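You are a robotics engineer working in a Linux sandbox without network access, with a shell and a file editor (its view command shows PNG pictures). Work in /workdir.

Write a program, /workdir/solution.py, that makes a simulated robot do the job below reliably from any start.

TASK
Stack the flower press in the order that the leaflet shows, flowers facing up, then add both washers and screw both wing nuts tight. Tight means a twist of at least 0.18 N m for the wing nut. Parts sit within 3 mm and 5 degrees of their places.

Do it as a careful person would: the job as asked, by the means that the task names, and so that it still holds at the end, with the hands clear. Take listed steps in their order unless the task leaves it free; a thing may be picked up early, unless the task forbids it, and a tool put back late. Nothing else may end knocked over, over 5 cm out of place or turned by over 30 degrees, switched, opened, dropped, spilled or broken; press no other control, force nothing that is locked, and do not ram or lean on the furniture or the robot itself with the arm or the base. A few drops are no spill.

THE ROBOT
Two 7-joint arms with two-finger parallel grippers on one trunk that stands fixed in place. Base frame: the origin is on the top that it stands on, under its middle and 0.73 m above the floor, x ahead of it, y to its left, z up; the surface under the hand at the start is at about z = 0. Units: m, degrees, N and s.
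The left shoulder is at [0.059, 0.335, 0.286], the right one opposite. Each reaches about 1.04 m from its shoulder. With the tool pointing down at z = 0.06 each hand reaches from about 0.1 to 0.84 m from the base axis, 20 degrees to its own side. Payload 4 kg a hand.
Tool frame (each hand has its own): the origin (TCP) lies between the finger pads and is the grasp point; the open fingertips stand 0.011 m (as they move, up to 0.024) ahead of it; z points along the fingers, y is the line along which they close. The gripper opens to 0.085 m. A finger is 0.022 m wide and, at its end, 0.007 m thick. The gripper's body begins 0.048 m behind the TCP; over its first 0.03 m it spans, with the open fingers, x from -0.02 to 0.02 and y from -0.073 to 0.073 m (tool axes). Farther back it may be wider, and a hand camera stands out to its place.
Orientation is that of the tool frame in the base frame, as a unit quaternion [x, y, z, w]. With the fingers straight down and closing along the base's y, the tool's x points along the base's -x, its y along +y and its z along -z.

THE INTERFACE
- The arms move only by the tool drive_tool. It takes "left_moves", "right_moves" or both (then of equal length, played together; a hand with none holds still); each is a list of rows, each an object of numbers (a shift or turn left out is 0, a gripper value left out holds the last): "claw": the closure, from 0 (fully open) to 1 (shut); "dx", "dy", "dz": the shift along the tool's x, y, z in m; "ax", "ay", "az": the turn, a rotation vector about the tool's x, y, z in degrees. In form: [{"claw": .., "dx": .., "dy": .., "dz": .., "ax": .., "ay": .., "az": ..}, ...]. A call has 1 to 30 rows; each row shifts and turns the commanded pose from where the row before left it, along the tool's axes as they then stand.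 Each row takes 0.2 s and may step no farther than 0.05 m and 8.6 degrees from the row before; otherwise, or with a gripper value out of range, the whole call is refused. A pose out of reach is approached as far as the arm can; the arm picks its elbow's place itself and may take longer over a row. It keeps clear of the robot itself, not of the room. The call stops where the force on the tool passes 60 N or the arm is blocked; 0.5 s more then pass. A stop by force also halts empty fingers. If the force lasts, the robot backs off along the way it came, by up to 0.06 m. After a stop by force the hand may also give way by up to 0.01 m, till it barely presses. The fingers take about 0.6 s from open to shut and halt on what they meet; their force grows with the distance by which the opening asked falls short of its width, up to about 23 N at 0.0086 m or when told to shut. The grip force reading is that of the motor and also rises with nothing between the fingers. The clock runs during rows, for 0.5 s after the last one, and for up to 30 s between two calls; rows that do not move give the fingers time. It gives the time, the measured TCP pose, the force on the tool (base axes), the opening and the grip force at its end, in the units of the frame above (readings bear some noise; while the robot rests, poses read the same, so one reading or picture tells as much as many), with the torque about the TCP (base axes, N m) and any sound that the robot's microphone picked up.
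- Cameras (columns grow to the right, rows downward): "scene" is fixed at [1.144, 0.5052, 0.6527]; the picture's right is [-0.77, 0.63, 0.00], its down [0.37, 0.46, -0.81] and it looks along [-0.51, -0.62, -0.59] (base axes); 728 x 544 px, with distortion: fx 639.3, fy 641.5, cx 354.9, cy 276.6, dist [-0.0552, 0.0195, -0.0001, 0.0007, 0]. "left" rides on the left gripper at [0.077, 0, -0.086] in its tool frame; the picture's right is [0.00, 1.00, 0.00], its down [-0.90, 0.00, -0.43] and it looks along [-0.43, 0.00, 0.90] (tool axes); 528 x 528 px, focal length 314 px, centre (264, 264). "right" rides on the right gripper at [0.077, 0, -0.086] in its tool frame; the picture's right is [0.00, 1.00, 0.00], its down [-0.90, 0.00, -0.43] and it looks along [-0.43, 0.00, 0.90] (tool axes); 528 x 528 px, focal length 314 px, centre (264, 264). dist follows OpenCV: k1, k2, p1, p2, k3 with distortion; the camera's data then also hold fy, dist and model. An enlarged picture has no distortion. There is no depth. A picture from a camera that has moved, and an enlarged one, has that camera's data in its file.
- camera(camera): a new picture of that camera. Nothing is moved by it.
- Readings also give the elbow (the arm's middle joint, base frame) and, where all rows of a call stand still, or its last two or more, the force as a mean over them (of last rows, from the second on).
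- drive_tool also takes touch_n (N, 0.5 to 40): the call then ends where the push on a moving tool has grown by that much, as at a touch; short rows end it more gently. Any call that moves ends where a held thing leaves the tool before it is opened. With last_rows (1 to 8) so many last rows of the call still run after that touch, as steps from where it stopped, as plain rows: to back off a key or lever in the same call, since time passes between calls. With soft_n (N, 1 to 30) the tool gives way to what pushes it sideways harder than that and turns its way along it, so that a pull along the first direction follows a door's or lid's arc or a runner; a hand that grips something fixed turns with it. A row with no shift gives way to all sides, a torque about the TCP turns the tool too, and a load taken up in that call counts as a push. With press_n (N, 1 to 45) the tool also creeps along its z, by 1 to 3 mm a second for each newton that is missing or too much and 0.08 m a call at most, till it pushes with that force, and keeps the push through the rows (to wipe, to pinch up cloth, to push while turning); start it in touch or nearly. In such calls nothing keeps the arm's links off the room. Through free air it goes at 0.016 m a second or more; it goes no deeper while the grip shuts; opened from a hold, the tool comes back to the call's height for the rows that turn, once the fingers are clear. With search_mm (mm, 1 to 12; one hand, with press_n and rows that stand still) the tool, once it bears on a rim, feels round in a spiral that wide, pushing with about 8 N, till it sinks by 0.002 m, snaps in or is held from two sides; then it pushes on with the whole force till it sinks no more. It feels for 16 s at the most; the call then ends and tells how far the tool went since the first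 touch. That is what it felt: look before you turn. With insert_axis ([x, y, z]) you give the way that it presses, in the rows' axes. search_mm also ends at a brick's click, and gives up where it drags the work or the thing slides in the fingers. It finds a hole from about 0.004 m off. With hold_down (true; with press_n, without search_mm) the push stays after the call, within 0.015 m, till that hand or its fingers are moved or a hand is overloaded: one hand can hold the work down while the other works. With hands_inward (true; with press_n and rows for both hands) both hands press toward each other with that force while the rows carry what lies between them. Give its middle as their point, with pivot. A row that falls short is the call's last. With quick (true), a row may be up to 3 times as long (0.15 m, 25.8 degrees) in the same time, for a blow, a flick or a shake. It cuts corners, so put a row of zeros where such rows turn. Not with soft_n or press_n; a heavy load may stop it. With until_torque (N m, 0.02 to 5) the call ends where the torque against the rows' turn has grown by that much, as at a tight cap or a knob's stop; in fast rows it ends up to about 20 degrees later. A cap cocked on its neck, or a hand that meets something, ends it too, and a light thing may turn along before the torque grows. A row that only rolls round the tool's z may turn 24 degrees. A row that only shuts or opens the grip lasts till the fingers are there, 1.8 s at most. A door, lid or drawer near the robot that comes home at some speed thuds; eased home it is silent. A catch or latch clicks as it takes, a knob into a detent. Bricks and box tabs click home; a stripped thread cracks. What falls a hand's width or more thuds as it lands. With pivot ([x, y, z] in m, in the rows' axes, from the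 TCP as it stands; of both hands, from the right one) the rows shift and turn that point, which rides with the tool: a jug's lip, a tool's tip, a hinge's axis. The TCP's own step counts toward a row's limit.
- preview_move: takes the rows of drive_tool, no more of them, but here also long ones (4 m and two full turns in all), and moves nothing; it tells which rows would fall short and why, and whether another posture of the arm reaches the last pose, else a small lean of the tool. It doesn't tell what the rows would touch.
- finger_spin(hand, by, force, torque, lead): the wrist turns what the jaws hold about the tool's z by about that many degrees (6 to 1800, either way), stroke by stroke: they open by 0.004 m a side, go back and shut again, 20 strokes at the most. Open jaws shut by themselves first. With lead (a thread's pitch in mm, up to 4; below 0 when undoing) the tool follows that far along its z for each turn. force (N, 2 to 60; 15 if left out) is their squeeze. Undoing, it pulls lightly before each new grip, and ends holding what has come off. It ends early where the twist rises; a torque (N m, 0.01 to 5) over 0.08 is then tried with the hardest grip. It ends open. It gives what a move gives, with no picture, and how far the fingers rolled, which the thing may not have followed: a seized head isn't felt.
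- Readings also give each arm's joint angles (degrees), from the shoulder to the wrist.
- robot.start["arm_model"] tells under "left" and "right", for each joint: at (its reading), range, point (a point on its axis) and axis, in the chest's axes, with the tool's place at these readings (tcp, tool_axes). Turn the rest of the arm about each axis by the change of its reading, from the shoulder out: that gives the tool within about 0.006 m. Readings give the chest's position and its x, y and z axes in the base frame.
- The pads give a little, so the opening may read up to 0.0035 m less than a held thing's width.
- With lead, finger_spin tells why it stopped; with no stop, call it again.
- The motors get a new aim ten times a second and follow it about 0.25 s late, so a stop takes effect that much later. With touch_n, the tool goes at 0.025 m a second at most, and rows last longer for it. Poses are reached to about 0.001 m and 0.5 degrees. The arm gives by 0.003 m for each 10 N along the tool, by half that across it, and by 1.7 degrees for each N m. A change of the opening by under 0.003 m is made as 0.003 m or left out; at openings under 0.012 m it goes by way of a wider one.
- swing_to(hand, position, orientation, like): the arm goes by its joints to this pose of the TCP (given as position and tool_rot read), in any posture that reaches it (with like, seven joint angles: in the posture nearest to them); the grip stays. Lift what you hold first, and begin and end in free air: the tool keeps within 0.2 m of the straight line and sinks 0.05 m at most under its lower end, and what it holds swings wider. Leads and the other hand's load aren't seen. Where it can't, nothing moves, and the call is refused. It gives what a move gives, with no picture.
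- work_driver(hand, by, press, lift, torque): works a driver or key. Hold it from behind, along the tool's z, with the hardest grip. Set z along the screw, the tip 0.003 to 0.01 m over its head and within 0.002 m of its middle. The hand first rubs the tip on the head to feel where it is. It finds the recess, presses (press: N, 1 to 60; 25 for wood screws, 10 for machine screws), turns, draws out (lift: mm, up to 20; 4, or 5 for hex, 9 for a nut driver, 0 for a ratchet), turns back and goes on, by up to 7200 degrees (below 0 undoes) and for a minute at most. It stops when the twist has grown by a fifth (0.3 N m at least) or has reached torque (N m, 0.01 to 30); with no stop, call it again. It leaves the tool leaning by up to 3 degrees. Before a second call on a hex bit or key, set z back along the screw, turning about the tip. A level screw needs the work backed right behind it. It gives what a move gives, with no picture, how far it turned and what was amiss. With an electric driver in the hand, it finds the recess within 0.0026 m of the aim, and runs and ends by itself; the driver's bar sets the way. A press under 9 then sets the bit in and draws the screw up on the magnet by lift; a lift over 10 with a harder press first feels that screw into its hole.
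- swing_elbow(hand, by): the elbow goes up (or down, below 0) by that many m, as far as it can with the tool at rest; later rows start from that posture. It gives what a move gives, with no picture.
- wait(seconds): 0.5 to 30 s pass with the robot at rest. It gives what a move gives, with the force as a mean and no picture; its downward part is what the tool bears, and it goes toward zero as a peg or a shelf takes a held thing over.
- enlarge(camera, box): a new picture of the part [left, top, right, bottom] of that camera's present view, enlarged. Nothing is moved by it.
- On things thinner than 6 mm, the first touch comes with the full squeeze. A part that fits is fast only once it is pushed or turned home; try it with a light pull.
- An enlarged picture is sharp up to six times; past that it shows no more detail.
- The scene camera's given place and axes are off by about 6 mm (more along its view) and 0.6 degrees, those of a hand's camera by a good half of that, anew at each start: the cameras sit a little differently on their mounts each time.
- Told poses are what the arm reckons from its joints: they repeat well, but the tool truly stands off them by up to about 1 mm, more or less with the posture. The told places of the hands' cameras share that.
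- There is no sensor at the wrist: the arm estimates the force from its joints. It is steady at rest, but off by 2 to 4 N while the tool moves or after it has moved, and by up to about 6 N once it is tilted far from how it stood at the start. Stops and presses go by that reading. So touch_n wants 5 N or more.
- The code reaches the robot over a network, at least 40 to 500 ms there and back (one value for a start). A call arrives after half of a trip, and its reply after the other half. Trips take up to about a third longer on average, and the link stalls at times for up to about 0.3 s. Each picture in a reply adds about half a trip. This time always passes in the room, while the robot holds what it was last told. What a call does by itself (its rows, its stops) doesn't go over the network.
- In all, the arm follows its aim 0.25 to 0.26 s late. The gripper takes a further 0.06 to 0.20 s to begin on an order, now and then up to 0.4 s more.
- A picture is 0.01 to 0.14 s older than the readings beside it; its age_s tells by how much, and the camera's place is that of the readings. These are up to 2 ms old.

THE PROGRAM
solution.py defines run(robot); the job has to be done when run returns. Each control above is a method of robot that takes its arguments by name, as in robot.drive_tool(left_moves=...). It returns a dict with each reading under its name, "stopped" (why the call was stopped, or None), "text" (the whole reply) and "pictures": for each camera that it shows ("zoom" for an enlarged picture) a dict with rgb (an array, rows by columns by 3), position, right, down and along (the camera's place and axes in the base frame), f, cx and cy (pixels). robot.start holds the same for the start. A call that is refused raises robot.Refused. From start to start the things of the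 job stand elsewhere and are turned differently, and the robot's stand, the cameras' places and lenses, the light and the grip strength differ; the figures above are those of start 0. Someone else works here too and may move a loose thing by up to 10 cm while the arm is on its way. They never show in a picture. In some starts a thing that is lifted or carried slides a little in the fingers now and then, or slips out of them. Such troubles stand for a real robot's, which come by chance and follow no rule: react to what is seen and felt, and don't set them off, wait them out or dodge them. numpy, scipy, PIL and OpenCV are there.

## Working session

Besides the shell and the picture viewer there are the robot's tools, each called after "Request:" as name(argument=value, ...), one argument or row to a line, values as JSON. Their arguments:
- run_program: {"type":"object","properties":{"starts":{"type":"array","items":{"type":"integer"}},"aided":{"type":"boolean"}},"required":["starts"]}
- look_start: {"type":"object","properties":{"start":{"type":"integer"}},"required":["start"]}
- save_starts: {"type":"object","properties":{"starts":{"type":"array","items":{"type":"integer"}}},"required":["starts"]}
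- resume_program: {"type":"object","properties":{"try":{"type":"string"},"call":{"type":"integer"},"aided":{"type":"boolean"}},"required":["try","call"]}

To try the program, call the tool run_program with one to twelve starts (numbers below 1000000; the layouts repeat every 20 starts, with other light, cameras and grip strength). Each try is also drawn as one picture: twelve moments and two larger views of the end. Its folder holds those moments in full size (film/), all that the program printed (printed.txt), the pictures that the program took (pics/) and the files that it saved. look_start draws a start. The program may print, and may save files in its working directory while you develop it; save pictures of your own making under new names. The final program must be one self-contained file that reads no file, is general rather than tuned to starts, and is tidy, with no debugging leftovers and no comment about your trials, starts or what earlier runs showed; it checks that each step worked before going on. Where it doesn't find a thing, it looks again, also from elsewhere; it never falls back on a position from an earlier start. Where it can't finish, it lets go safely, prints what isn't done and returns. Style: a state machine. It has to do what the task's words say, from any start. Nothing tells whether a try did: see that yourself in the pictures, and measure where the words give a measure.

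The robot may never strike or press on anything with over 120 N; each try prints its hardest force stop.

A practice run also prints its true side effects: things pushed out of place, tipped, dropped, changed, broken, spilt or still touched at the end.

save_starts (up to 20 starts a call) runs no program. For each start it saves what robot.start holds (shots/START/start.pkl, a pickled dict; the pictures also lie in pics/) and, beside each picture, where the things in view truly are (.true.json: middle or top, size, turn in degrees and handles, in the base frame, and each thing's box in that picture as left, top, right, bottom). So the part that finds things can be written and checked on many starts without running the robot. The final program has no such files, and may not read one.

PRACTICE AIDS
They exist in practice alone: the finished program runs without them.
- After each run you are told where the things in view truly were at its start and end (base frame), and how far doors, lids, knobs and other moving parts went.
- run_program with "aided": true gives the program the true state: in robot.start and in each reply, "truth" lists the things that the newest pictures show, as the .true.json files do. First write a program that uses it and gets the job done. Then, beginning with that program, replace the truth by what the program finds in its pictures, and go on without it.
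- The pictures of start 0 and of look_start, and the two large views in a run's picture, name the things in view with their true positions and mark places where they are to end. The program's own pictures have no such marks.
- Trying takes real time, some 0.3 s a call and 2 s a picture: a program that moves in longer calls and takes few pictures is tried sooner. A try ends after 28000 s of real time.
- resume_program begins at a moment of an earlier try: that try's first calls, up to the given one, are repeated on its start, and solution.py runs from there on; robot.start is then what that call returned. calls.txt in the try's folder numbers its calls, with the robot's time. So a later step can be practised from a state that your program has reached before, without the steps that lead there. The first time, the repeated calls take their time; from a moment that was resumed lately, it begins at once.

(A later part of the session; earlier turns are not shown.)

Request:
run_program(
  starts=[123,137,127,131],
  aided=true,
)

```text
start 123: the program ran to its end; ended at 579 s after 411 calls; force stops 0; side effects: press nut on the floor; press nut on the floor; picture: runs/036_start123/film.png
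truly, at the start (base frame, m): press base middle [0.625, -0.15, 0.041], turned 90.0 degrees; cardboard spacer middle [0.753, -0.42, 0.017], turned 88.0 degrees; fern blotter middle [0.667, 0.12, 0.016], turned 92.0 degrees; cardboard spacer middle [0.583, 0.12, 0.017], turned 89.0 degrees; poppy blotter middle [0.668, -0.42, 0.016], turned 88.0 degrees; cardboard spacer middle [0.583, -0.42, 0.017], turned 91.0 degrees; marigold blotter middle [0.498, 0.12, 0.016], turned 89.0 degrees; cardboard spacer middle [0.752, 0.12, 0.017], turned 88.0 degrees; lavender blotter middle [0.498, -0.42, 0.019], turned 92.0 degrees; cardboard spacer middle [0.753, -0.15, 0.017], turned 89.0 degrees; press lid middle [0.519, -0.29, 0.019], turned -92.0 degrees; washer middle [0.685, -0.285, 0.016], turned 90.0 degrees; washer middle [0.685, -0.015, 0.016], turned 90.0 degrees; wing nut middle [0.535, -0.159, 0.015], turned -21.0 degrees; wing nut middle [0.595, -0.046, 0.015], turned -167.0 degrees; flower press leaflet middle [0.333, -0.099, 0.133], turned 92.0 degrees
truly, at the end (base frame, m): press base middle [0.624, -0.15, 0.041], turned 90.0 degrees; cardboard spacer middle [0.624, -0.15, 0.043], turned 90.0 degrees; fern blotter middle [0.623, -0.15, 0.027], turned 90.0 degrees; cardboard spacer middle [0.623, -0.15, 0.03], turned 91.0 degrees; poppy blotter middle [0.623, -0.15, 0.033], turned 90.0 degrees; cardboard spacer middle [0.623, -0.15, 0.037], turned 91.0 degrees; marigold blotter middle [0.623, -0.15, 0.04], turned 90.0 degrees; cardboard spacer middle [0.625, -0.149, 0.049], turned 90.0 degrees; lavender blotter middle [0.623, -0.15, 0.046], turned 90.0 degrees; cardboard spacer middle [0.623, -0.15, 0.024], turned 90.0 degrees; press lid middle [0.624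, -0.15, 0.057], turned 90.0 degrees; washer middle [0.623, -0.084, 0.064], turned 88.0 degrees; washer middle [0.624, -0.216, 0.064], turned 87.0 degrees; wing nut middle [0.737, -0.452, -0.721], turned 0.0 degrees; wing nut middle [1.038, -0.415, -0.721], turned 36.0 degrees; yellow t-shirt middle [0.419, -0.647, 0.033], its own corners (two of the hem, then the upper outer ends) [[0.372, -0.631, 0.001], [0.437, -0.635, 0.001], [0.504, -0.63, 0.001], [0.355, -0.686, 0.001]], the middle of its top edge [0.463, -0.644, 0.04], 18% lying open
n r p [525.3 -51.9  41.7] [-74.9   0.1] err [0. 0. 0.] F [1.2, -0.7, 0.5] w 0.0152 stopped in row 1 (right hand): the force on the tool changed by as much as was asked; the  
> take_nut ('nut', -1) t 515.9 n 368 cpu 66
     plan right [  0.525  -0.059   0.116 285.812   0.   ] 1.7
     q r [22, 42, -15, 82, 12, 57, -114] swivel 12 [ 0.5 -0.  -0.3] [0.1 0.1 0.1]
     stock nut 522,-41,15.2 y-126 t119 s0.66 | nut 486,-110,17.0 y0 t0 s0.36
     nut [ 0.523 -0.04   0.015] -120.665 120.211 0.004 0.918
     plan right [  0.528  -0.043   0.116 329.469   0.   ] 1.352
     q r [17, 46, -26, 80, 21, 60, -78] swivel 20 [ 0.4  0.  -0.1] [ 0.1 -0.1  0.3]
> stand_nut ('nut', -1) t 526.6 n 375 cpu 70
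     wedged r p [527.4 -42.9  37.1] [-30.6  -0.1] err [ 0.4 -0.2  0.1] F [0.8, -0.1, -1.2] w 0.0335  
> take_nut ('nut', -1) t 533.3 n 381 cpu 70
     plan right [  0.528  -0.043   0.116 329.469   0.   ] 1.363
     q r [17, 46, -27, 80, 22, 60, -78] swivel 20 [-0.2  0.5 -0.2] [-0.  -0.2  0.1]
     stock nut 524,-43,15.2 y-110 t119 s0.66
     nut [ 0.523 -0.043  0.013] -119.735 90.63 -0.3 0.972
     plan right [  0.528  -0.045   0.116 330.067   0.   ] 1.361
     q r [16, 46, -27, 80, 22, 60, -77] swivel 20 [ 0.5 -0.1 -0.5] [ 0.1 -0.1  0.2]
> stand_nut ('nut', -1) t 544.0 n 388 cpu 74
     wedged r p [528.5 -45.6  37.5] [-29.9  -0.3] err [ 0.8 -0.   0.8] F [-0.3, -2.1, 2.9] w 0.0127  
> take_nut ('nut', -1) t 551.8 n 394 cpu 74
     plan right [  0.528  -0.045   0.116 330.067   0.   ] 1.361
     q r [17, 46, -26, 80, 21, 59, -77] swivel 20 [0.3 0.5 0. ] [ 0.1 -0.1  0. ]
     stock nut 542,-48,17.0 y168 t0 s0.37 | nut 489,-108,17.0 y0 t0 s0.36
     nut [ 0.543 -0.049  0.017] 175.125 1.201 -0.019 0.949
     plan right [  0.543  -0.049   0.116 355.125   0.   ] 1.062
     q r [13, 48, -33, 77, 27, 62, -54] swivel 26 [0.5 0.7 0.2] [ 0.1 -0.1  0. ]
> lift_nut ('nut', -1) t 564.9 n 402 cpu 80
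     grasp r p [542.5 -49.7  34.5] [-4.5 -0.1] err [-0.2 -0.2  0.1] F [0.8, -1.0, 0.9] w 0.0135  
> start_nut ('nut', -1) t 567.7 n 404 cpu 80
     in hand [-0.4  0.5  1.2] [ 0.2 -1.   0.1] 1.0
     CHEAP level -0.219 [ 0.658  0.182 25.887] stroke 0.666 hold 0.484
     plan right [ 0.825 -0.45   0.116  0.    25.   ] 0.699
     q r [-24, 62, -37, 54, 36, 48, -7] swivel 34 [-1.2  0.3  2.1] [ 0.4 -0.   0.2]
     STEP DONE 14 job409.pkl
> finish  t 575.0 n 409 cpu 81
     q r [-66, 19, -35, 75, 11, 89, -7] swivel 14 [-0.5  0.6 -0. ] [ 0.  -0.   0.1]
The press is stacked and both wing nuts are tight.

start 137: the program ran to its end; ended at 701 s after 444 calls; force stops 0; side effects: press nut on the floor; press nut on the floor; picture: runs/036_start137/film.png
truly, at the start (base frame, m): press base middle [0.461, 0.025, 0.041], turned -66.0 degrees; cardboard spacer middle [0.723, -0.083, 0.017], turned 133.0 degrees; fern blotter middle [0.281, 0.239, 0.016], turned 136.0 degrees; cardboard spacer middle [0.221, 0.179, 0.017], turned 134.0 degrees; poppy blotter middle [0.663, -0.143, 0.016], turned 133.0 degrees; cardboard spacer middle [0.603, -0.203, 0.017], turned 136.0 degrees; marigold blotter middle [0.161, 0.118, 0.016], turned 134.0 degrees; cardboard spacer middle [0.341, 0.299, 0.017], turned 133.0 degrees; lavender blotter middle [0.543, -0.263, 0.016], turned 136.0 degrees; cardboard spacer middle [0.532, 0.108, 0.017], turned 134.0 degrees; press lid middle [0.386, -0.072, 0.021], turned -58.0 degrees; washer middle [0.58, -0.035, 0.016], turned 135.0 degrees; washer middle [0.389, 0.156, 0.016], turned 135.0 degrees; wing nut middle [0.598, 0.009, 0.015], turned -12.0 degrees; wing nut middle [0.25, -0.014, 0.015], turned -43.0 degrees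; flower press leaflet middle [0.232, -0.164, 0.133], turned 134.0 degrees
truly, at the end (base frame, m): press base middle [0.463, 0.026, 0.041], turned -66.0 degrees; cardboard spacer middle [0.462, 0.027, 0.049], turned 114.0 degrees; fern blotter middle [0.463, 0.026, 0.027], turned 114.0 degrees; cardboard spacer middle [0.463, 0.027, 0.03], turned 114.0 degrees; poppy blotter middle [0.463, 0.027, 0.033], turned 114.0 degrees; cardboard spacer middle [0.463, 0.026, 0.037], turned 114.0 degrees; marigold blotter middle [0.463, 0.026, 0.04], turned 114.0 degrees; cardboard spacer middle [0.462, 0.027, 0.043], turned 114.0 degrees; lavender blotter middle [0.463, 0.025, 0.046], turned 114.0 degrees; cardboard spacer middle [0.462, 0.026, 0.024], turned 114.0 degrees; press lid middle [0.462, 0.027, 0.057], turned 114.0 degrees; washer middle [0.435, 0.087, 0.064], turned 136.0 degrees; washer middle [0.489, -0.034, 0.064], turned 130.0 degrees; wing nut middle [0.557, -0.188, -0.723], turned -163.0 degrees; wing nut middle [0.47, 0.352, -0.719], turned -14.0 degrees
cpu 83
     wedged l p [594.7  14.7  38.3] [73.5 -0.2] err [ 0.8 -0.   1.7] F [-0.7, -3.2, 2.9] w 0.0218  
> take_nut ('nut', -1) t 632.4 n 402 cpu 83
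     plan left [ 0.594  0.014  0.116 73.631  0.   ] 1.363
     q l [22, 54, -21, 60, 19, 69, -115] swivel 20 [ 0.1 -0.2  0.4] [0.  0.3 0.1]
     stock nut 591,7,17.0 y152 t0 s0.65 | nut 702,-42,15.2 y42 t119 s0.31
     nut [0.59  0.005 0.013] -30.19 121.239 -0.006 1.0
     plan left [ 0.592  0.01   0.116 59.585  0.   ] 1.35
     q l [20, 55, -26, 60, 22, 70, -103] swivel 22 [-0.4  0.6  0.5] [-0.   0.2  0.1]
> stand_nut ('nut', -1) t 644.4 n 409 cpu 88
     wedged l p [592.    9.9  37.4] [59.6 -0.1] err [-0.5  0.2 -0.1] F [0.9, -1.9, -0.2] w 0.0336  
> take_nut ('nut', -1) t 651.6 n 415 cpu 88
     plan left [ 0.592  0.01   0.116 59.585  0.   ] 1.354
     q l [20, 55, -25, 60, 22, 70, -103] swivel 22 [-0.1  0.2  0.7] [0.1 0.3 0. ]
     stock nut 592,6,15.2 y-22 t119 s0.68 | nut 702,-41,15.2 y42 t119 s0.42 | nut 694,-51,15.2 y50 t119 s0.35 | nut 675,-73,15.2 y58 t119 s0.33 | nut 583,-31,17.0 y40 t0 s0.34
     nut [0.593 0.006 0.013] -29.824 90.962 -0.292 0.944
     plan left [ 0.595  0.011  0.116 59.882  0.   ] 1.378
     q l [20, 55, -25, 59, 22, 70, -103] swivel 22 [-0.1 -0.1  0.3] [ 0.1  0.3 -0.2]
> stand_nut ('nut', -1) t 663.5 n 422 cpu 93
     wedged l p [595.   10.4  36.1] [59.7 -0.3] err [-0.1  0.1 -0.8] F [-0.9, -1.6, -0.6] w 0.0029  
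> take_nut ('nut', -1) t 672.5 n 428 cpu 93
     plan left [ 0.595  0.011  0.116 59.882  0.   ] 1.378
     q l [20, 55, -24, 59, 21, 70, -103] swivel 22 [0.5 0.  0.2] [0.1 0.2 0. ]
     stock nut 604,25,17.0 y64 t0 s0.47 | nut 703,-42,15.2 y50 t119 s0.32
     nut [0.604 0.026 0.017] 60.471 1.162 0.006 0.942
     plan left [ 0.604  0.026  0.116 60.471  0.   ] 1.169
     q l [19, 55, -24, 59, 21, 70, -102] swivel 22 [0.2 0.1 0.4] [0.1 0.2 0.1]
> lift_nut ('nut', -1) t 684.6 n 435 cpu 98
     grasp l p [604.   26.6  35.2] [60.4  0.2] err [ 0.4  0.3 -0. ] F [0.4, -0.8, 2.6] w 0.0134  
> start_nut ('nut', -1) t 687.7 n 437 cpu 98
     in hand [-0.4  0.1 -0.1] [-1.4 -0.2  0.3] 1.0
     CHEAP level -0.346 [-0.873 -0.184 27.255] stroke 0.69 hold 0.642
     plan left [ 0.718  0.03   0.116 45.    25.   ] 0.696
     q l [31, 66, -14, 36, 38, 77, -90] swivel 16 [ 0.  -0.2  1.3] [ 0.4  0.2 -0.1]
     STEP DONE 14 job442.pkl
> finish  t 695.6 n 442 cpu 100
     q l [-44, 16, -4, 75, 1, 88, -69] swivel 4 [ 0.4 -0.3 -1.1] [0.1 0.  0.2]
The press is stacked and both wing nuts are tight.

start 127: the program ran to its end; ended at 721 s after 591 calls; force stops 0; side effects: press nut on the floor; picture: runs/036_start127/film.png
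truly, at the start (base frame, m): press base middle [0.483, -0.055, 0.041], turned 155.0 degrees; cardboard spacer middle [0.758, -0.119, 0.017], turned 133.0 degrees; fern blotter middle [0.316, 0.203, 0.016], turned 136.0 degrees; cardboard spacer middle [0.256, 0.143, 0.017], turned 134.0 degrees; poppy blotter middle [0.698, -0.179, 0.016], turned 133.0 degrees; cardboard spacer middle [0.638, -0.239, 0.017], turned 136.0 degrees; marigold blotter middle [0.196, 0.083, 0.016], turned 134.0 degrees; cardboard spacer middle [0.377, 0.263, 0.017], turned 133.0 degrees; lavender blotter middle [0.578, -0.299, 0.016], turned 136.0 degrees; cardboard spacer middle [0.567, 0.072, 0.017], turned 134.0 degrees; press lid middle [0.387, -0.108, 0.021], turned 135.0 degrees; washer middle [0.615, -0.071, 0.016], turned 135.0 degrees; washer middle [0.424, 0.12, 0.016], turned 135.0 degrees; wing nut middle [0.553, -0.004, 0.015], turned 20.0 degrees; wing nut middle [0.492, 0.187, 0.015], turned 72.0 degrees; flower press leaflet middle [0.303, -0.234, 0.133], turned 135.0 degrees
truly, at the end (base frame, m): press base middle [0.489, -0.054, 0.041], turned 155.0 degrees; cardboard spacer middle [0.488, -0.052, 0.049], turned 155.0 degrees; fern blotter middle [0.488, -0.052, 0.027], turned 155.0 degrees; cardboard spacer middle [0.488, -0.053, 0.024], turned 155.0 degrees; poppy blotter middle [0.489, -0.053, 0.033], turned 155.0 degrees; cardboard spacer middle [0.488, -0.053, 0.037], turned 156.0 degrees; marigold blotter middle [0.49, -0.053, 0.04], turned 155.0 degrees; cardboard spacer middle [0.488, -0.053, 0.043], turned -25.0 degrees; lavender blotter middle [0.49, -0.053, 0.046], turned 155.0 degrees; cardboard spacer middle [0.487, -0.054, 0.03], turned -25.0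 degrees; press lid middle [0.489, -0.053, 0.057], turned 155.0 degrees; washer middle [0.548, -0.081, 0.064], turned 135.0 degrees; washer middle [0.429, -0.025, 0.064], turned 135.0 degrees; wing nut middle [0.691, 0.047, 0.009], turned 90.0 degrees
1) t 657.5 n 538 cpu 85
     plan left [  0.613  -0.014   0.116 -84.085   0.409] 0.441
     q l [13, 69, -66, 50, 59, 86, 27] swivel 62 [-0.3 -0.3  0. ] [-0.1 -0.1 -0.1]
     put down l p [613.  -14.3  38.3] [-84.    0.4] err [0.4 0.2 2.8] F [0.1, 1.4, 4.4] w 0.0129  
> take_nut ('nut', -1) t 663.2 n 543 cpu 85
     plan left [  0.609  -0.008   0.116 -69.371   0.   ] 1.696
     q l [12, 69, -65, 51, 58, 86, 12] swivel 60 [ 0.1 -0.8 -0.5] [-0.2  0.  -0. ]
     stock nut 601,15,17.0 y32 t0 s0.37
     nut [0.6   0.016 0.014] -151.883 120.404 0.002 0.902
     plan left [  0.603   0.011   0.116 298.195   0.   ] 1.065
     q l [9, 67, -64, 56, 56, 84, 4] swivel 58 [-0.   0.5 -0.1] [-0.2 -0.1  0.2]
> stand_nut ('nut', -1) t 672.7 n 552 cpu 87
     wedged l p [602.8  11.   35.9] [-61.8  -0.5] err [-0.2  0.2  0.1] F [0.6, 0.5, -0.6] w 0.0336  
> take_nut ('nut', -1) t 679.3 n 558 cpu 87
     plan left [  0.603   0.011   0.116 298.195   0.   ] 1.067
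     q l [9, 67, -64, 56, 56, 84, 4] swivel 58 [-0.1 -0.3 -0.8] [-0.1 -0.1 -0.1]
     stock nut 602,16,15.2 y-158 t119 s0.58
     nut [0.603 0.016 0.013] -148.578 90.13 0.293 0.954
     plan left [  0.605   0.011   0.116 301.461   0.   ] 1.277
     q l [9, 67, -64, 56, 56, 83, 1] swivel 58 [-0.   0.1 -0.7] [-0.1 -0.1 -0.1]
> stand_nut ('nut', -1) t 688.0 n 566 cpu 90
     wedged l p [605.5  11.3  38.7] [-58.4   0.1] err [ 0.2 -0.   1.9] F [0.6, 0.0, 4.0] w 0.0129  
> take_nut ('nut', -1) t 695.6 n 572 cpu 90
     plan left [  0.605   0.011   0.116 301.461   0.   ] 1.277
     q l [9, 67, -64, 56, 56, 83, 1] swivel 58 [-0.  -0.1 -0.8] [ 0.1  0.1 -0.2]
     stock nut 611,-2,17.0 y128 t0 s0.30
     nut [ 0.611 -0.001  0.017] 103.125 1.137 -0.013 0.725
     plan left [  0.611  -0.001   0.116 283.125   0.   ] 0.996
     q l [11, 69, -66, 52, 59, 86, 20] swivel 62 [ 0.  -0.3 -0.7] [0.2 0.  0.1]
> lift_nut ('nut', -1) t 705.0 n 581 cpu 92
     grasp l p [610.   -1.3  34.6] [-77.2  -0.1] err [-0.5 -0.2  0.7] F [0.0, 1.8, 0.7] w 0.0136  
> start_nut ('nut', -1) t 707.8 n 583 cpu 92
     in hand [0.5 1.8 0.5] [-0.1  0.1  0.5] 1.0
     CHEAP level -0.92 [-0.965  0.823 26.323] stroke 0.673 hold 0.577
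     plan left [  0.691   0.059   0.116 270.     25.   ] 0.697
     q l [-9, 77, -81, 53, 55, 74, 50] swivel 78 [ 0.1  0.1 -0.5] [0.1 0.2 0.1]
     STEP DONE 14 job588.pkl
> finish  t 713.5 n 588 cpu 93
     q l [-86, 40, -89, 74, 40, 101, 26] swivel 58 [-0.9 -0.2 -0.4] [ 0.1  0.2 -0. ]
The press is stacked and both wing nuts are tight.

start 131: the program ran to its end; ended at 419 s after 248 calls; force stops 0; side effects: none; picture: runs/036_start131/film.png
truly, at the start (base frame, m): press base middle [0.477, -0.018, 0.041], turned 135.0 degrees; cardboard spacer middle [0.758, -0.119, 0.017], turned 133.0 degrees; fern blotter middle [0.316, 0.203, 0.016], turned 136.0 degrees; cardboard spacer middle [0.256, 0.143, 0.017], turned 134.0 degrees; poppy blotter middle [0.698, -0.179, 0.016], turned 133.0 degrees; cardboard spacer middle [0.638, -0.239, 0.017], turned 136.0 degrees; marigold blotter middle [0.196, 0.083, 0.016], turned 134.0 degrees; cardboard spacer middle [0.377, 0.263, 0.017], turned 133.0 degrees; lavender blotter middle [0.578, -0.299, 0.016], turned 136.0 degrees; cardboard spacer middle [0.567, 0.072, 0.017], turned 134.0 degrees; press lid middle [0.387, -0.108, 0.021], turned 135.0 degrees; washer middle [0.615, -0.071, 0.016], turned 135.0 degrees; washer middle [0.424, 0.12, 0.016], turned 135.0 degrees; wing nut middle [0.532, 0.019, 0.015], turned 99.0 degrees; wing nut middle [0.384, 0.056, 0.015], turned 6.0 degrees; flower press leaflet middle [0.312, -0.246, 0.133], turned 136.0 degrees
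truly, at the end (base frame, m): press base middle [0.478, -0.019, 0.041], turned 135.0 degrees; cardboard spacer middle [0.758, -0.119, 0.017], turned 133.0 degrees; fern blotter middle [0.477, -0.019, 0.027], turned 135.0 degrees; cardboard spacer middle [0.478, -0.019, 0.03], turned 135.0 degrees; poppy blotter middle [0.478, -0.019, 0.033], turned 135.0 degrees; cardboard spacer middle [0.478, -0.02, 0.037], turned 134.0 degrees; marigold blotter middle [0.477, -0.019, 0.04], turned 135.0 degrees; cardboard spacer middle [0.479, -0.018, 0.043], turned 135.0 degrees; lavender blotter middle [0.576, -0.303, 0.016], turned 135.0 degrees; cardboard spacer middle [0.478, -0.018, 0.024], turned 135.0 degrees; press lid middle [0.387, -0.108, 0.021], turned 135.0 degrees; washer middle [0.615, -0.071, 0.016], turned 135.0 degrees; washer middle [0.424, 0.12, 0.016], turned 135.0 degrees; wing nut middle [0.532, 0.021, 0.015], turned 99.0 degrees; wing nut middle [0.386, 0.057, 0.015], turned 6.0 degrees
027   0.   ] 0.745
     q r [29, 38, -22, 83, 15, 62, -101] swivel 14 [-0.2 -0.3  0.3] [0.1 0.1 0.3]
> check_stack ('lavender', 0) t 375.1 n 233 cpu 72
     top lavender spacer 0.0 [-1.6  2.5  1.9] [0.3 1.  0.8] 0.785
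     top spacer spacer 0.0 [1.  2.4 2.2] [0.4 2.7 0.7] 0.868
> locate_press ('lavender', 0) t 375.1 n 234 cpu 72
     plan right [ 0.479 -0.018  0.258 46.     0.   ] 0.652
     q r [12, 39, -47, 72, 28, 80, -11] swivel 32 [ 0.4  0.4 -0.4] [-0.2  0.   0.2]
     press [ 0.479 -0.019  0.047] 132.478
     stock lid 385,-107,27.7 y134 t1 s1.83
> revisit_press ('lavender', 0) t 378.5 n 236 cpu 78
     plan right [  0.448   0.014   0.164 312.478   0.   ] 0.745
     q r [28, 38, -22, 83, 15, 62, -101] swivel 16 [ 0.3 -0.1 -0.2] [-0.1  0.   0.1]
> check_stack ('lavender', 0) t 388.2 n 237 cpu 78
     top lavender spacer 0.0 [ 1.5  1.5 -0.5] [0.5 2.8 1.3] 0.889
     top spacer spacer 0.0 [1.5 1.5 2. ] [0.5 2.8 1.3] 0.896
> locate_press ('lavender', 0) t 388.2 n 238 cpu 79
     plan right [ 0.479 -0.019  0.258 46.     0.   ] 0.652
     q r [12, 39, -48, 72, 28, 80, -12] swivel 32 [-0.3 -0.1 -0.1] [-0.   0.1  0.1]
     press [ 0.477 -0.016  0.048] 135.232
     stock lid 385,-107,27.7 y134 t1 s1.88
> revisit_press ('lavender', 0) t 391.6 n 240 cpu 85
     plan right [  0.445   0.016   0.164 315.232   0.   ] 0.744
     q r [29, 38, -22, 83, 15, 62, -99] swivel 14 [-0.  -0.6  0.4] [-0.2 -0.   0.2]
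> check_stack ('lavender', 0) t 401.2 n 241 cpu 85
     top lavender spacer 0.0 [-4.2  2.7  1.5] [-0.2  0.7 -1.4] 0.922
     top spacer spacer 0.0 [-4.1  2.7  4.1] [-0.2  0.8 -1.4] 0.906
> locate_press ('lavender', 0) t 401.2 n 242 cpu 85
     plan right [ 0.477 -0.016  0.258 46.     0.   ] 0.653
     q r [12, 39, -47, 72, 28, 80, -12] swivel 32 [ 0.4 -1.   1.1] [-0.   0.1 -0.1]
     press [ 0.478 -0.017  0.047] 133.754
     stock lid 385,-107,27.8 y134 t1 s1.83
> revisit_press ('lavender', 0) t 405.1 n 244 cpu 91
     plan right [  0.447   0.015   0.164 313.754   0.   ] 0.745
     q r [28, 38, -23, 83, 16, 62, -100] swivel 16 [-0.4  0.3 -0. ] [-0.  -0.1  0.1]
> check_stack ('lavender', 0) t 414.0 n 245 cpu 91
     top lavender spacer 0.0 [-2.7  2.4  1.8] [-0.2  0.9  0. ] 0.906
     top spacer spacer 0.0 [-2.6  2.4  4.2] [-0.2  1.   0. ] 0.898
> finish ('lavender', 0) t 414.0 n 246 cpu 91
     q r [-38, 16, 7, 76, -2, 88, -65] swivel -2 [0.4 1.  0.1] [ 0.1 -0.1 -0.1]
Not done: add lavender, add spacer, add lid, add washer, add washer, tighten nut 1, tighten nut 2
```

```bash
cd /workdir; wc -l dev/*.py; cat lg.sh; ./lg.sh 036_start131 | cut -c1-220 | head -250
```

```text
     2 dev/_emb.py
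    39 dev/base.py
    15 dev/cheap.py
    73 dev/dbg.py
    25 dev/e1.py
    33 dev/e2.py
    35 dev/e3.py
    15 dev/e4.py
    49 dev/e5.py
    37 dev/e6.py
    20 dev/e7.py
    16 dev/e8.py
     3 dev/ed.py
    20 dev/geo.py
    42 dev/lib.py
   130 dev/p1_geometry.py
   256 dev/p2_vision.py
   485 dev/p3_parts.py
   443 dev/p4_arm.py
  1004 dev/p5_job.py
  2742 total
#!/bin/sh
cut -c1-170 runs/$1*/printed.txt | grep -v "^     q " | grep -v "stroke \[" | grep -v "holder \[" | grep -v "^     bear" | grep -v "^     stop"
> find_workplace  t 0 n 0 cpu 1
> read_leaflet  t 10.8 n 5 cpu 2
     plan left [  0.373  -0.185   0.348  46.024 -20.   ] 0.474
     leaflet [10.045 17.426 15.387] [ 0.378 -0.171  0.004] 136.044 0.976
     board [ 0.48  -0.01   0.008] 136.0 ['spacer', 'fern', 'spacer', 'poppy', 'spacer', 'marigold', 'spacer', 'lavender', 'spacer', 'lid']
> locate_press ('spacer', 0) t 17.9 n 7 cpu 3
     plan left [ 0.48  -0.01   0.258 46.     0.   ] 0.7
     press [ 0.477 -0.014  0.024] 135.165
     stock spacer 567,77,21.2 y134 t2 s1.93 | lid 387,-104,29.9 y135 t0 s1.85
> calibrate ('spacer', 0) t 21.0 n 9 cpu 6
     bolts [ 0.852 -0.779] 134.003 135.285
     bolts [ 2.85  -3.762] 133.615 135.199
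     bolts [-3.801 -3.014] 134.108 135.247
     bolts [-2.945  2.537] 133.415 135.145
     calibrated left [1.649 1.919 3.549] [0.036 0.101 0.046] 0.109 8 [ 0.477 -0.018] 135.213
> calibrate ('spacer', 0) t 47.4 n 27 cpu 8
     bolts [-1.715 -2.173] 127.836 134.119
     bolts [-0.517  1.792] 129.01 134.171
     bolts [2.058 0.679] 128.463 134.112
     bolts [ 0.52  -1.054] 129.371 134.123
     calibrated right [ 0.744  2.115 -3.856] [-0.036  0.003 -0.036] 0.419 8 [ 0.477 -0.019] 134.172
> take_plate ('spacer', 0) t 70.8 n 44 cpu 10
     plan left [  0.567   0.077   0.116 314.185   0.   ] 0.609
     stock spacer 567,72,18.6 y134 t1 s1.99
     grip [  0.567   0.072   0.03  314.172   0.   ] 4 0.0
     grasp l p [568.   71.9  30.5] [-46.1   0.2] err [ 0.8 -0.5  0.8] F [-0.1, -1.7, 0.9] w 0.0548  
> thread_plate ('spacer', 0) t 91.5 n 52 cpu 12
     plan left [  0.495   0.063   0.173 -46.051   0.655] 0.7
     bolts [0.934 0.814] 131.664 135.231
     in hand [-1.4  0.2 -0.2] [-0.3  0.3 -0.1] 1.0
     entered [-0.   0.   0.1] [-0.1  0.2 -0. ] 1.0
     down l p [477.5 -17.   42.2] [-44.8   0.4] err [ 0.2  0.1 -0.4] F [-0.6, 0.1, -0.4] w 0.0548  
> check_stack ('spacer', 0) t 103.0 n 66 cpu 12
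     top spacer spacer 0.0 [ 0.3 -0.5 -0.3] [ 0.2 -0.4  0.2] 0.944
     STEP DONE 1 job67.pkl
> search ('fern', 0) t 103.0 n 67 cpu 12
     plan right [ 0.322  0.143  0.258 46.     0.   ] 0.601
     stock fern 317,202,18.5 y136 t1 s2.03 | spacer 377,261,19.5 y132 t0 s2.01 | spacer 256,143,19.4 y133 t0 s1.97 | marigold 196,84,18.4 y133 t1 s1.94
> take_plate ('fern', 0) t 113.2 n 70 cpu 14
     plan right [  0.317   0.202   0.116 135.778   0.   ] 0.291
     stock fern 316,202,17.7 y136 t0 s2.04 | spacer 255,142,17.7 y133 t1 s1.72 | spacer 376,261,17.6 y132 t1 s1.64
     grip [  0.316   0.202   0.03  135.725   0.   ] 3 0.0
     grasp r p [315.7 201.7  30.4] [135.8   0.1] err [0.1 0.  0.1] F [0.7, -1.8, 1.4] w 0.0548  
> thread_plate ('fern', 0) t 125.4 n 76 cpu 16
     plan right [  0.46   -0.099   0.174 135.35    0.024] 0.7
     bolts [-1.329 -2.125] 131.13 134.189
     in hand [-0.3 -0.1 -1.5] [ 1.7 -0.  -0.1] 0.987
     entered [0.  0.1 0.2] [-0.4  0.1 -0.1] 0.947
     down r p [475.5 -19.7  46.9] [134.4  -0.3] err [-0.5 -0.1  0.3] F [0.1, -1.2, 1.5] w 0.0548  
> check_stack ('fern', 0) t 140.9 n 91 cpu 16
     top fern fern 0.0 [0.4 0.8 0.3] [ 0.7 -0.3 -0.2] 0.924
     STEP DONE 2 job92.pkl
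> take_plate ('spacer', 0) t 140.9 n 92 cpu 16
     plan right [  0.254   0.142   0.116 133.398   0.   ] 0.68
     stock marigold 196,83,17.8 y133 t1 s1.79 | spacer 257,141,18.3 y133 t0 s1.76
     grip [  0.257   0.141   0.029 133.194   0.   ] 3 0.0
     grasp r p [256.9 141.3  29.3] [133.3   0. ] err [ 0.2  0.1 -0. ] F [0.6, -1.0, 0.1] w 0.0548  
> thread_plate ('spacer', 0) t 162.1 n 100 cpu 18
     plan right [  0.458  -0.101   0.174 134.327  -0.008] 0.7
     bolts [0.72  0.112] 131.453 133.922
     in hand [ 0.4 -0.2  0. ] [ 1.6  0.5 -0.2] 0.986
     entered [ 0.   0.1 -0.2] [-1.2 -0.6  0.1] 0.865
     down r p [477.3 -19.9  49.3] [134.5   0.5] err [-0.1  0.2  0.1] F [0.1, 0.4, 0.7] w 0.0548  
> check_stack ('spacer', 0) t 173.4 n 113 cpu 18
     top spacer spacer 0.0 [-0.4  0.2  0.6] [ 0.1 -0.6  0.2] 0.868
     STEP DONE 3 job114.pkl
> search ('poppy', 0) t 173.4 n 114 cpu 19
     plan right [ 0.638 -0.163  0.258 46.     0.   ] 0.678
     stock poppy 697,-178,20.1 y132 t1 s1.99 | spacer 636,-238,19.8 y136 t0 s1.98 | spacer 757,-119,19.6 y132 t1 s1.91 | lavender 577,-295,20.8 y136 t2 s1.78 | lid 388,-1
> take_plate ('poppy', 0) t 176.4 n 116 cpu 20
     plan right [  0.697  -0.178   0.116 132.181   0.   ] 0.103
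     stock poppy 696,-179,18.0 y132 t0 s1.98 | spacer 636,-238,19.7 y136 t0 s1.76 | spacer 758,-119,16.5 y132 t1 s1.61
     grip [  0.696  -0.179   0.031 132.278   0.   ] 3 0.0
     grasp r p [ 696.8 -179.3   30.7] [132.1   0.1] err [ 0.6 -0.4  0.1] F [-1.9, -1.9, 0.7] w 0.0548  
> thread_plate ('poppy', 0) t 188.9 n 122 cpu 22
     plan right [  0.457  -0.1     0.174 133.743  -0.103] 0.7
     bolts [ 0.041 -0.137] 131.29 133.914
     in hand [-0.7  0.  -0.9] [ 0.5 -0.  -0.3] 0.96
     entered [-0.   0.1  0.1] [-0.1 -0.1 -0. ] 0.987
     down r p [477.2 -19.6  52.7] [134.3  -0.2] err [ 0.2  0.  -0.4] F [-0.3, -0.6, 0.2] w 0.0548  
> check_stack ('poppy', 0) t 200.1 n 135 cpu 23
     top poppy poppy 0.0 [0.7 0.2 0.6] [ 0.3 -0.1  0.1] 0.938
     STEP DONE 4 job136.pkl
> take_plate ('spacer', 0) t 200.1 n 136 cpu 23
     plan right [  0.636  -0.238   0.116 135.729   0.   ] 0.695
     stock spacer 636,-239,18.5 y136 t0 s1.95 | lavender 574,-299,13.7 y135 t4 s1.70
     grip [  0.636  -0.239   0.03  135.733   0.   ] 3 0.0
     grasp r p [ 636.9 -239.5   29.8] [135.5   0.1] err [ 0.5 -0.2  0.3] F [0.0, -0.3, 2.3] w 0.0552  
> thread_plate ('spacer', 0) t 211.1 n 142 cpu 24
     plan right [  0.457  -0.101   0.174 133.664   0.063] 0.7
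     bolts [ 0.088 -0.24 ] 131.402 133.891
     in hand [-0.9 -0.1 -0.7] [ 1.4 -0.3 -0.1] 1.0
     entered [0.1 0.1 0. ] [-0.8 -0.1 -0.1] 0.905
     down r p [477.1 -20.3  55.8] [133.8  -0.1] err [ 0.3 -0.6  0.2] F [0.9, -1.7, 1.7] w 0.0552  
> check_stack ('spacer', 0) t 224.7 n 156 cpu 25
     top spacer spacer 0.0 [-0.8  0.7 -0.6] [ 0.4 -0.3 -0.1] 0.91
     STEP DONE 5 job157.pkl
> take_plate ('marigold', 0) t 224.7 n 157 cpu 25
     plan right [  0.196   0.083   0.116 133.139   0.   ] 0.689
     stock marigold 196,82,17.4 y133 t0 s1.97
     grip [  0.196   0.082   0.03  133.131   0.   ] 4 0.0
     grasp r p [196.2  81.8  29.6] [133.    0.1] err [ 0.  -0.1 -0.4] F [0.0, -0.5, 0.1] w 0.0548  
> thread_plate ('marigold', 0) t 234.1 n 163 cpu 26
     plan right [  0.458  -0.101   0.174 133.731   0.051] 0.7
     bolts [-0.065  0.154] 131.239 133.906
     in hand [-0.8  0.2 -0.5] [-0.2 -0.1 -0.2] 0.933
     entered [-0.   0.1  0.2] [-0.2  0.2 -0.1] 0.973
     down r p [476.1 -20.   58.8] [133.8  -0. ] err [-0.4 -0.6 -0.8] F [1.7, -0.5, -0.2] w 0.0548  
> check_stack ('marigold', 0) t 246.8 n 176 cpu 26
     top marigold marigold 0.0 [ 0.2  1.1 -0. ] [ 0.7 -0.2 -0.2] 0.951
     STEP DONE 6 job177.pkl
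> take_plate ('spacer', 0) t 246.8 n 177 cpu 27
     plan left [  0.379   0.258   0.116 311.982 -10.   ] 0.314
     stock spacer 376,263,18.6 y133 t0 s1.88
     grip [  0.379   0.261   0.031 313.159 -10.   ] 3 0.0
     grasp l p [379.  261.2  31. ] [-46.8  -9.8] err [0.2 0.3 0. ] F [0.0, -2.6, -1.8] w 0.0548  
> thread_plate ('spacer', 0) t 263.0 n 184 cpu 28
     plan left [  0.511   0.045   0.179 -46.094  -9.461] 0.7
     bolts [0.934 1.216] 131.923 134.771
     in hand [-0.5 -0.   0.3] [ 0.6 -0.  -0. ] 0.99
     entered [-0.   0.2 -0.1] [-1.   0.1  0. ] 0.917
     down l p [480.3 -20.2  63. ] [-45.2  -9.2] err [ 0.1  0.2 -0.3] F [0.5, -3.1, -0.7] w 0.0548  
> check_stack ('spacer', 0) t 274.3 n 199 cpu 28
     top spacer spacer 0.0 [-0.  -0.5 -0.6] [-0.  -0.2  0.2] 0.889
     STEP DONE 7 job200.pkl
> take_plate ('lavender', 0) t 274.3 n 200 cpu 28
     plan right [  0.574  -0.3     0.116 315.448   0.   ] -0.006
     stock lavender 577,-299,18.4 y136 t1 s2.02
     grip [  0.577  -0.299   0.031 315.594   0.   ] 4 0.0
     grasp r p [ 576.2 -299.7   30.7] [-44.6  -0.1] err [-1.1 -0.5 -0.3] F [0.0, -0.6, -0.2] w 0.0548  
Setback: the lavender slipped out of the fingers.
> recover ('lavender', 0) t 290.7 n 207 cpu 30
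> revisit_press ('lavender', 0) t 292.0 n 208 cpu 30
     plan right [  0.446   0.013   0.164 314.771   0.   ] 0.767
> check_stack ('lavender', 0) t 294.3 n 209 cpu 30
     top lavender spacer 0.0 [-1.4  1.1  1.3] [ 0.1  1.2 -1. ] 0.862
     top spacer spacer 0.0 [-1.9  1.1  4.1] [ 0.1  0.8 -0.9] 0.848
> locate_press ('lavender', 0) t 294.3 n 210 cpu 30
     plan right [ 0.478 -0.019  0.258 46.     0.   ] 0.653
     press [ 0.478 -0.016  0.047] 134.642
     stock lid 385,-106,27.7 y134 t1 s1.83
> revisit_press ('lavender', 0) t 297.6 n 212 cpu 37
     plan right [  0.446   0.016   0.164 314.642   0.   ] 0.745
> check_stack ('lavender', 0) t 307.4 n 213 cpu 37
     top lavender spacer 0.0 [-1.1  2.4 -0.6] [ 0.6  2.9 -0.9] 0.903
     top spacer spacer 0.0 [-1.1  2.4  1.9] [ 0.7  2.8 -0.9] 0.903
> locate_press ('lavender', 0) t 307.4 n 214 cpu 37
     plan right [ 0.478 -0.016  0.258 46.     0.   ] 0.653
     press [ 0.479 -0.018  0.047] 132.6
     stock lid 385,-106,27.4 y134 t1 s1.84
> revisit_press ('lavender', 0) t 310.7 n 216 cpu 44
     plan right [  0.449   0.015   0.164 312.6     0.   ] 0.745
> check_stack ('lavender', 0) t 320.7 n 217 cpu 44
     top lavender spacer 0.0 [ 1.1  2.  -0.3] [0.4 2.8 1.2] 0.882
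     top spacer spacer 0.0 [1.1 2.  2.2] [0.4 2.8 1.2] 0.882
> locate_press ('lavender', 0) t 320.7 n 218 cpu 44
     plan right [ 0.479 -0.018  0.258 46.     0.   ] 0.652
     press [ 0.478 -0.017  0.048] 134.269
     stock lid 385,-107,27.7 y134 t1 s1.81
> revisit_press ('lavender', 0) t 324.7 n 220 cpu 51
     plan right [  0.447   0.015   0.164 314.269   0.   ] 0.745
> check_stack ('lavender', 0) t 335.4 n 221 cpu 51
     top lavender spacer 0.0 [-2.6  2.8  1.7] [ 0.1  1.1 -0.5] 0.852
     top spacer spacer 0.0 [-2.6  2.8  4.2] [ 0.1  1.1 -0.5] 0.891
> locate_press ('lavender', 0) t 335.4 n 222 cpu 51
     plan right [ 0.478 -0.017  0.258 46.     0.   ] 0.653
     press [ 0.479 -0.018  0.047] 133.118
     stock lid 385,-106,27.7 y134 t1 s1.84
> revisit_press ('lavender', 0) t 338.8 n 224 cpu 58
     plan right [  0.448   0.015   0.164 313.118   0.   ] 0.745
> check_stack ('lavender', 0) t 348.7 n 225 cpu 58
     top lavender spacer 0.0 [-1.9  2.7  1.8] [0.3 0.8 0.7] 0.792
     top spacer spacer 0.0 [0.8 2.6 2. ] [0.6 2.8 0.6] 0.903
> locate_press ('lavender', 0) t 348.7 n 226 cpu 58
     plan right [ 0.479 -0.018  0.258 46.     0.   ] 0.652
     press [ 0.479 -0.019  0.048] 132.107
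     stock lid 385,-106,27.8 y134 t1 s1.85
> revisit_press ('lavender', 0) t 352.0 n 228 cpu 65
     plan right [  0.449   0.015   0.164 312.107   0.   ] 0.745
> check_stack ('lavender', 0) t 362.1 n 229 cpu 65
     top lavender spacer 0.0 [ 1.9  1.9 -0.7] [0.5 2.8 1.6] 0.854
     top spacer spacer 0.0 [1.9 1.9 1.8] [0.5 2.8 1.6] 0.854
> locate_press ('lavender', 0) t 362.1 n 230 cpu 65
     plan right [ 0.479 -0.019  0.258 46.     0.   ] 0.652
     press [ 0.479 -0.018  0.047] 133.027
     stock lid 385,-107,27.6 y134 t1 s1.86
> revisit_press ('lavender', 0) t 365.3 n 232 cpu 72
     plan right [  0.448   0.015   0.164 313.027   0.   ] 0.745
> check_stack ('lavender', 0) t 375.1 n 233 cpu 72
     top lavender spacer 0.0 [-1.6  2.5  1.9] [0.3 1.  0.8] 0.785
     top spacer spacer 0.0 [1.  2.4 2.2] [0.4 2.7 0.7] 0.868
> locate_press ('lavender', 0) t 375.1 n 234 cpu 72
     plan right [ 0.479 -0.018  0.258 46.     0.   ] 0.652
     press [ 0.479 -0.019  0.047] 132.478
     stock lid 385,-107,27.7 y134 t1 s1.83
> revisit_press ('lavender', 0) t 378.5 n 236 cpu 78
     plan right [  0.448   0.014   0.164 312.478   0.   ] 0.745
> check_stack ('lavender', 0) t 388.2 n 237 cpu 78
     top lavender spacer 0.0 [ 1.5  1.5 -0.5] [0.5 2.8 1.3] 0.889
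     top spacer spacer 0.0 [1.5 1.5 2. ] [0.5 2.8 1.3] 0.896
> locate_press ('lavender', 0) t 388.2 n 238 cpu 79
     plan right [ 0.479 -0.019  0.258 46.     0.   ] 0.652
     press [ 0.477 -0.016  0.048] 135.232
     stock lid 385,-107,27.7 y134 t1 s1.88
> revisit_press ('lavender', 0) t 391.6 n 240 cpu 85
     plan right [  0.445   0.016   0.164 315.232   0.   ] 0.744
> check_stack ('lavender', 0) t 401.2 n 241 cpu 85
     top lavender spacer 0.0 [-4.2  2.7  1.5] [-0.2  0.7 -1.4] 0.922
     top spacer spacer 0.0 [-4.1  2.7  4.1] [-0.2  0.8 -1.4] 0.906
> locate_press ('lavender', 0) t 401.2 n 242 cpu 85
     plan right [ 0.477 -0.016  0.258 46.     0.   ] 0.653
     press [ 0.478 -0.017  0.047] 133.754
     stock lid 385,-107,27.8 y134 t1 s1.83
> revisit_press ('lavender', 0) t 405.1 n 244 cpu 91
     plan right [  0.447   0.015   0.164 313.754   0.   ] 0.745
> check_stack ('lavender', 0) t 414.0 n 245 cpu 91
     top lavender spacer 0.0 [-2.7  2.4  1.8] [-0.2  0.9  0. ] 0.906
     top spacer spacer 0.0 [-2.6  2.4  4.2] [-0.2  1.   0. ] 0.898
> finish ('lavender', 0) t 414.0 n 246 cpu 91
Not done: add lavender, add spacer, add lid, add washer, add washer, tighten nut 1, tighten nut 2
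```

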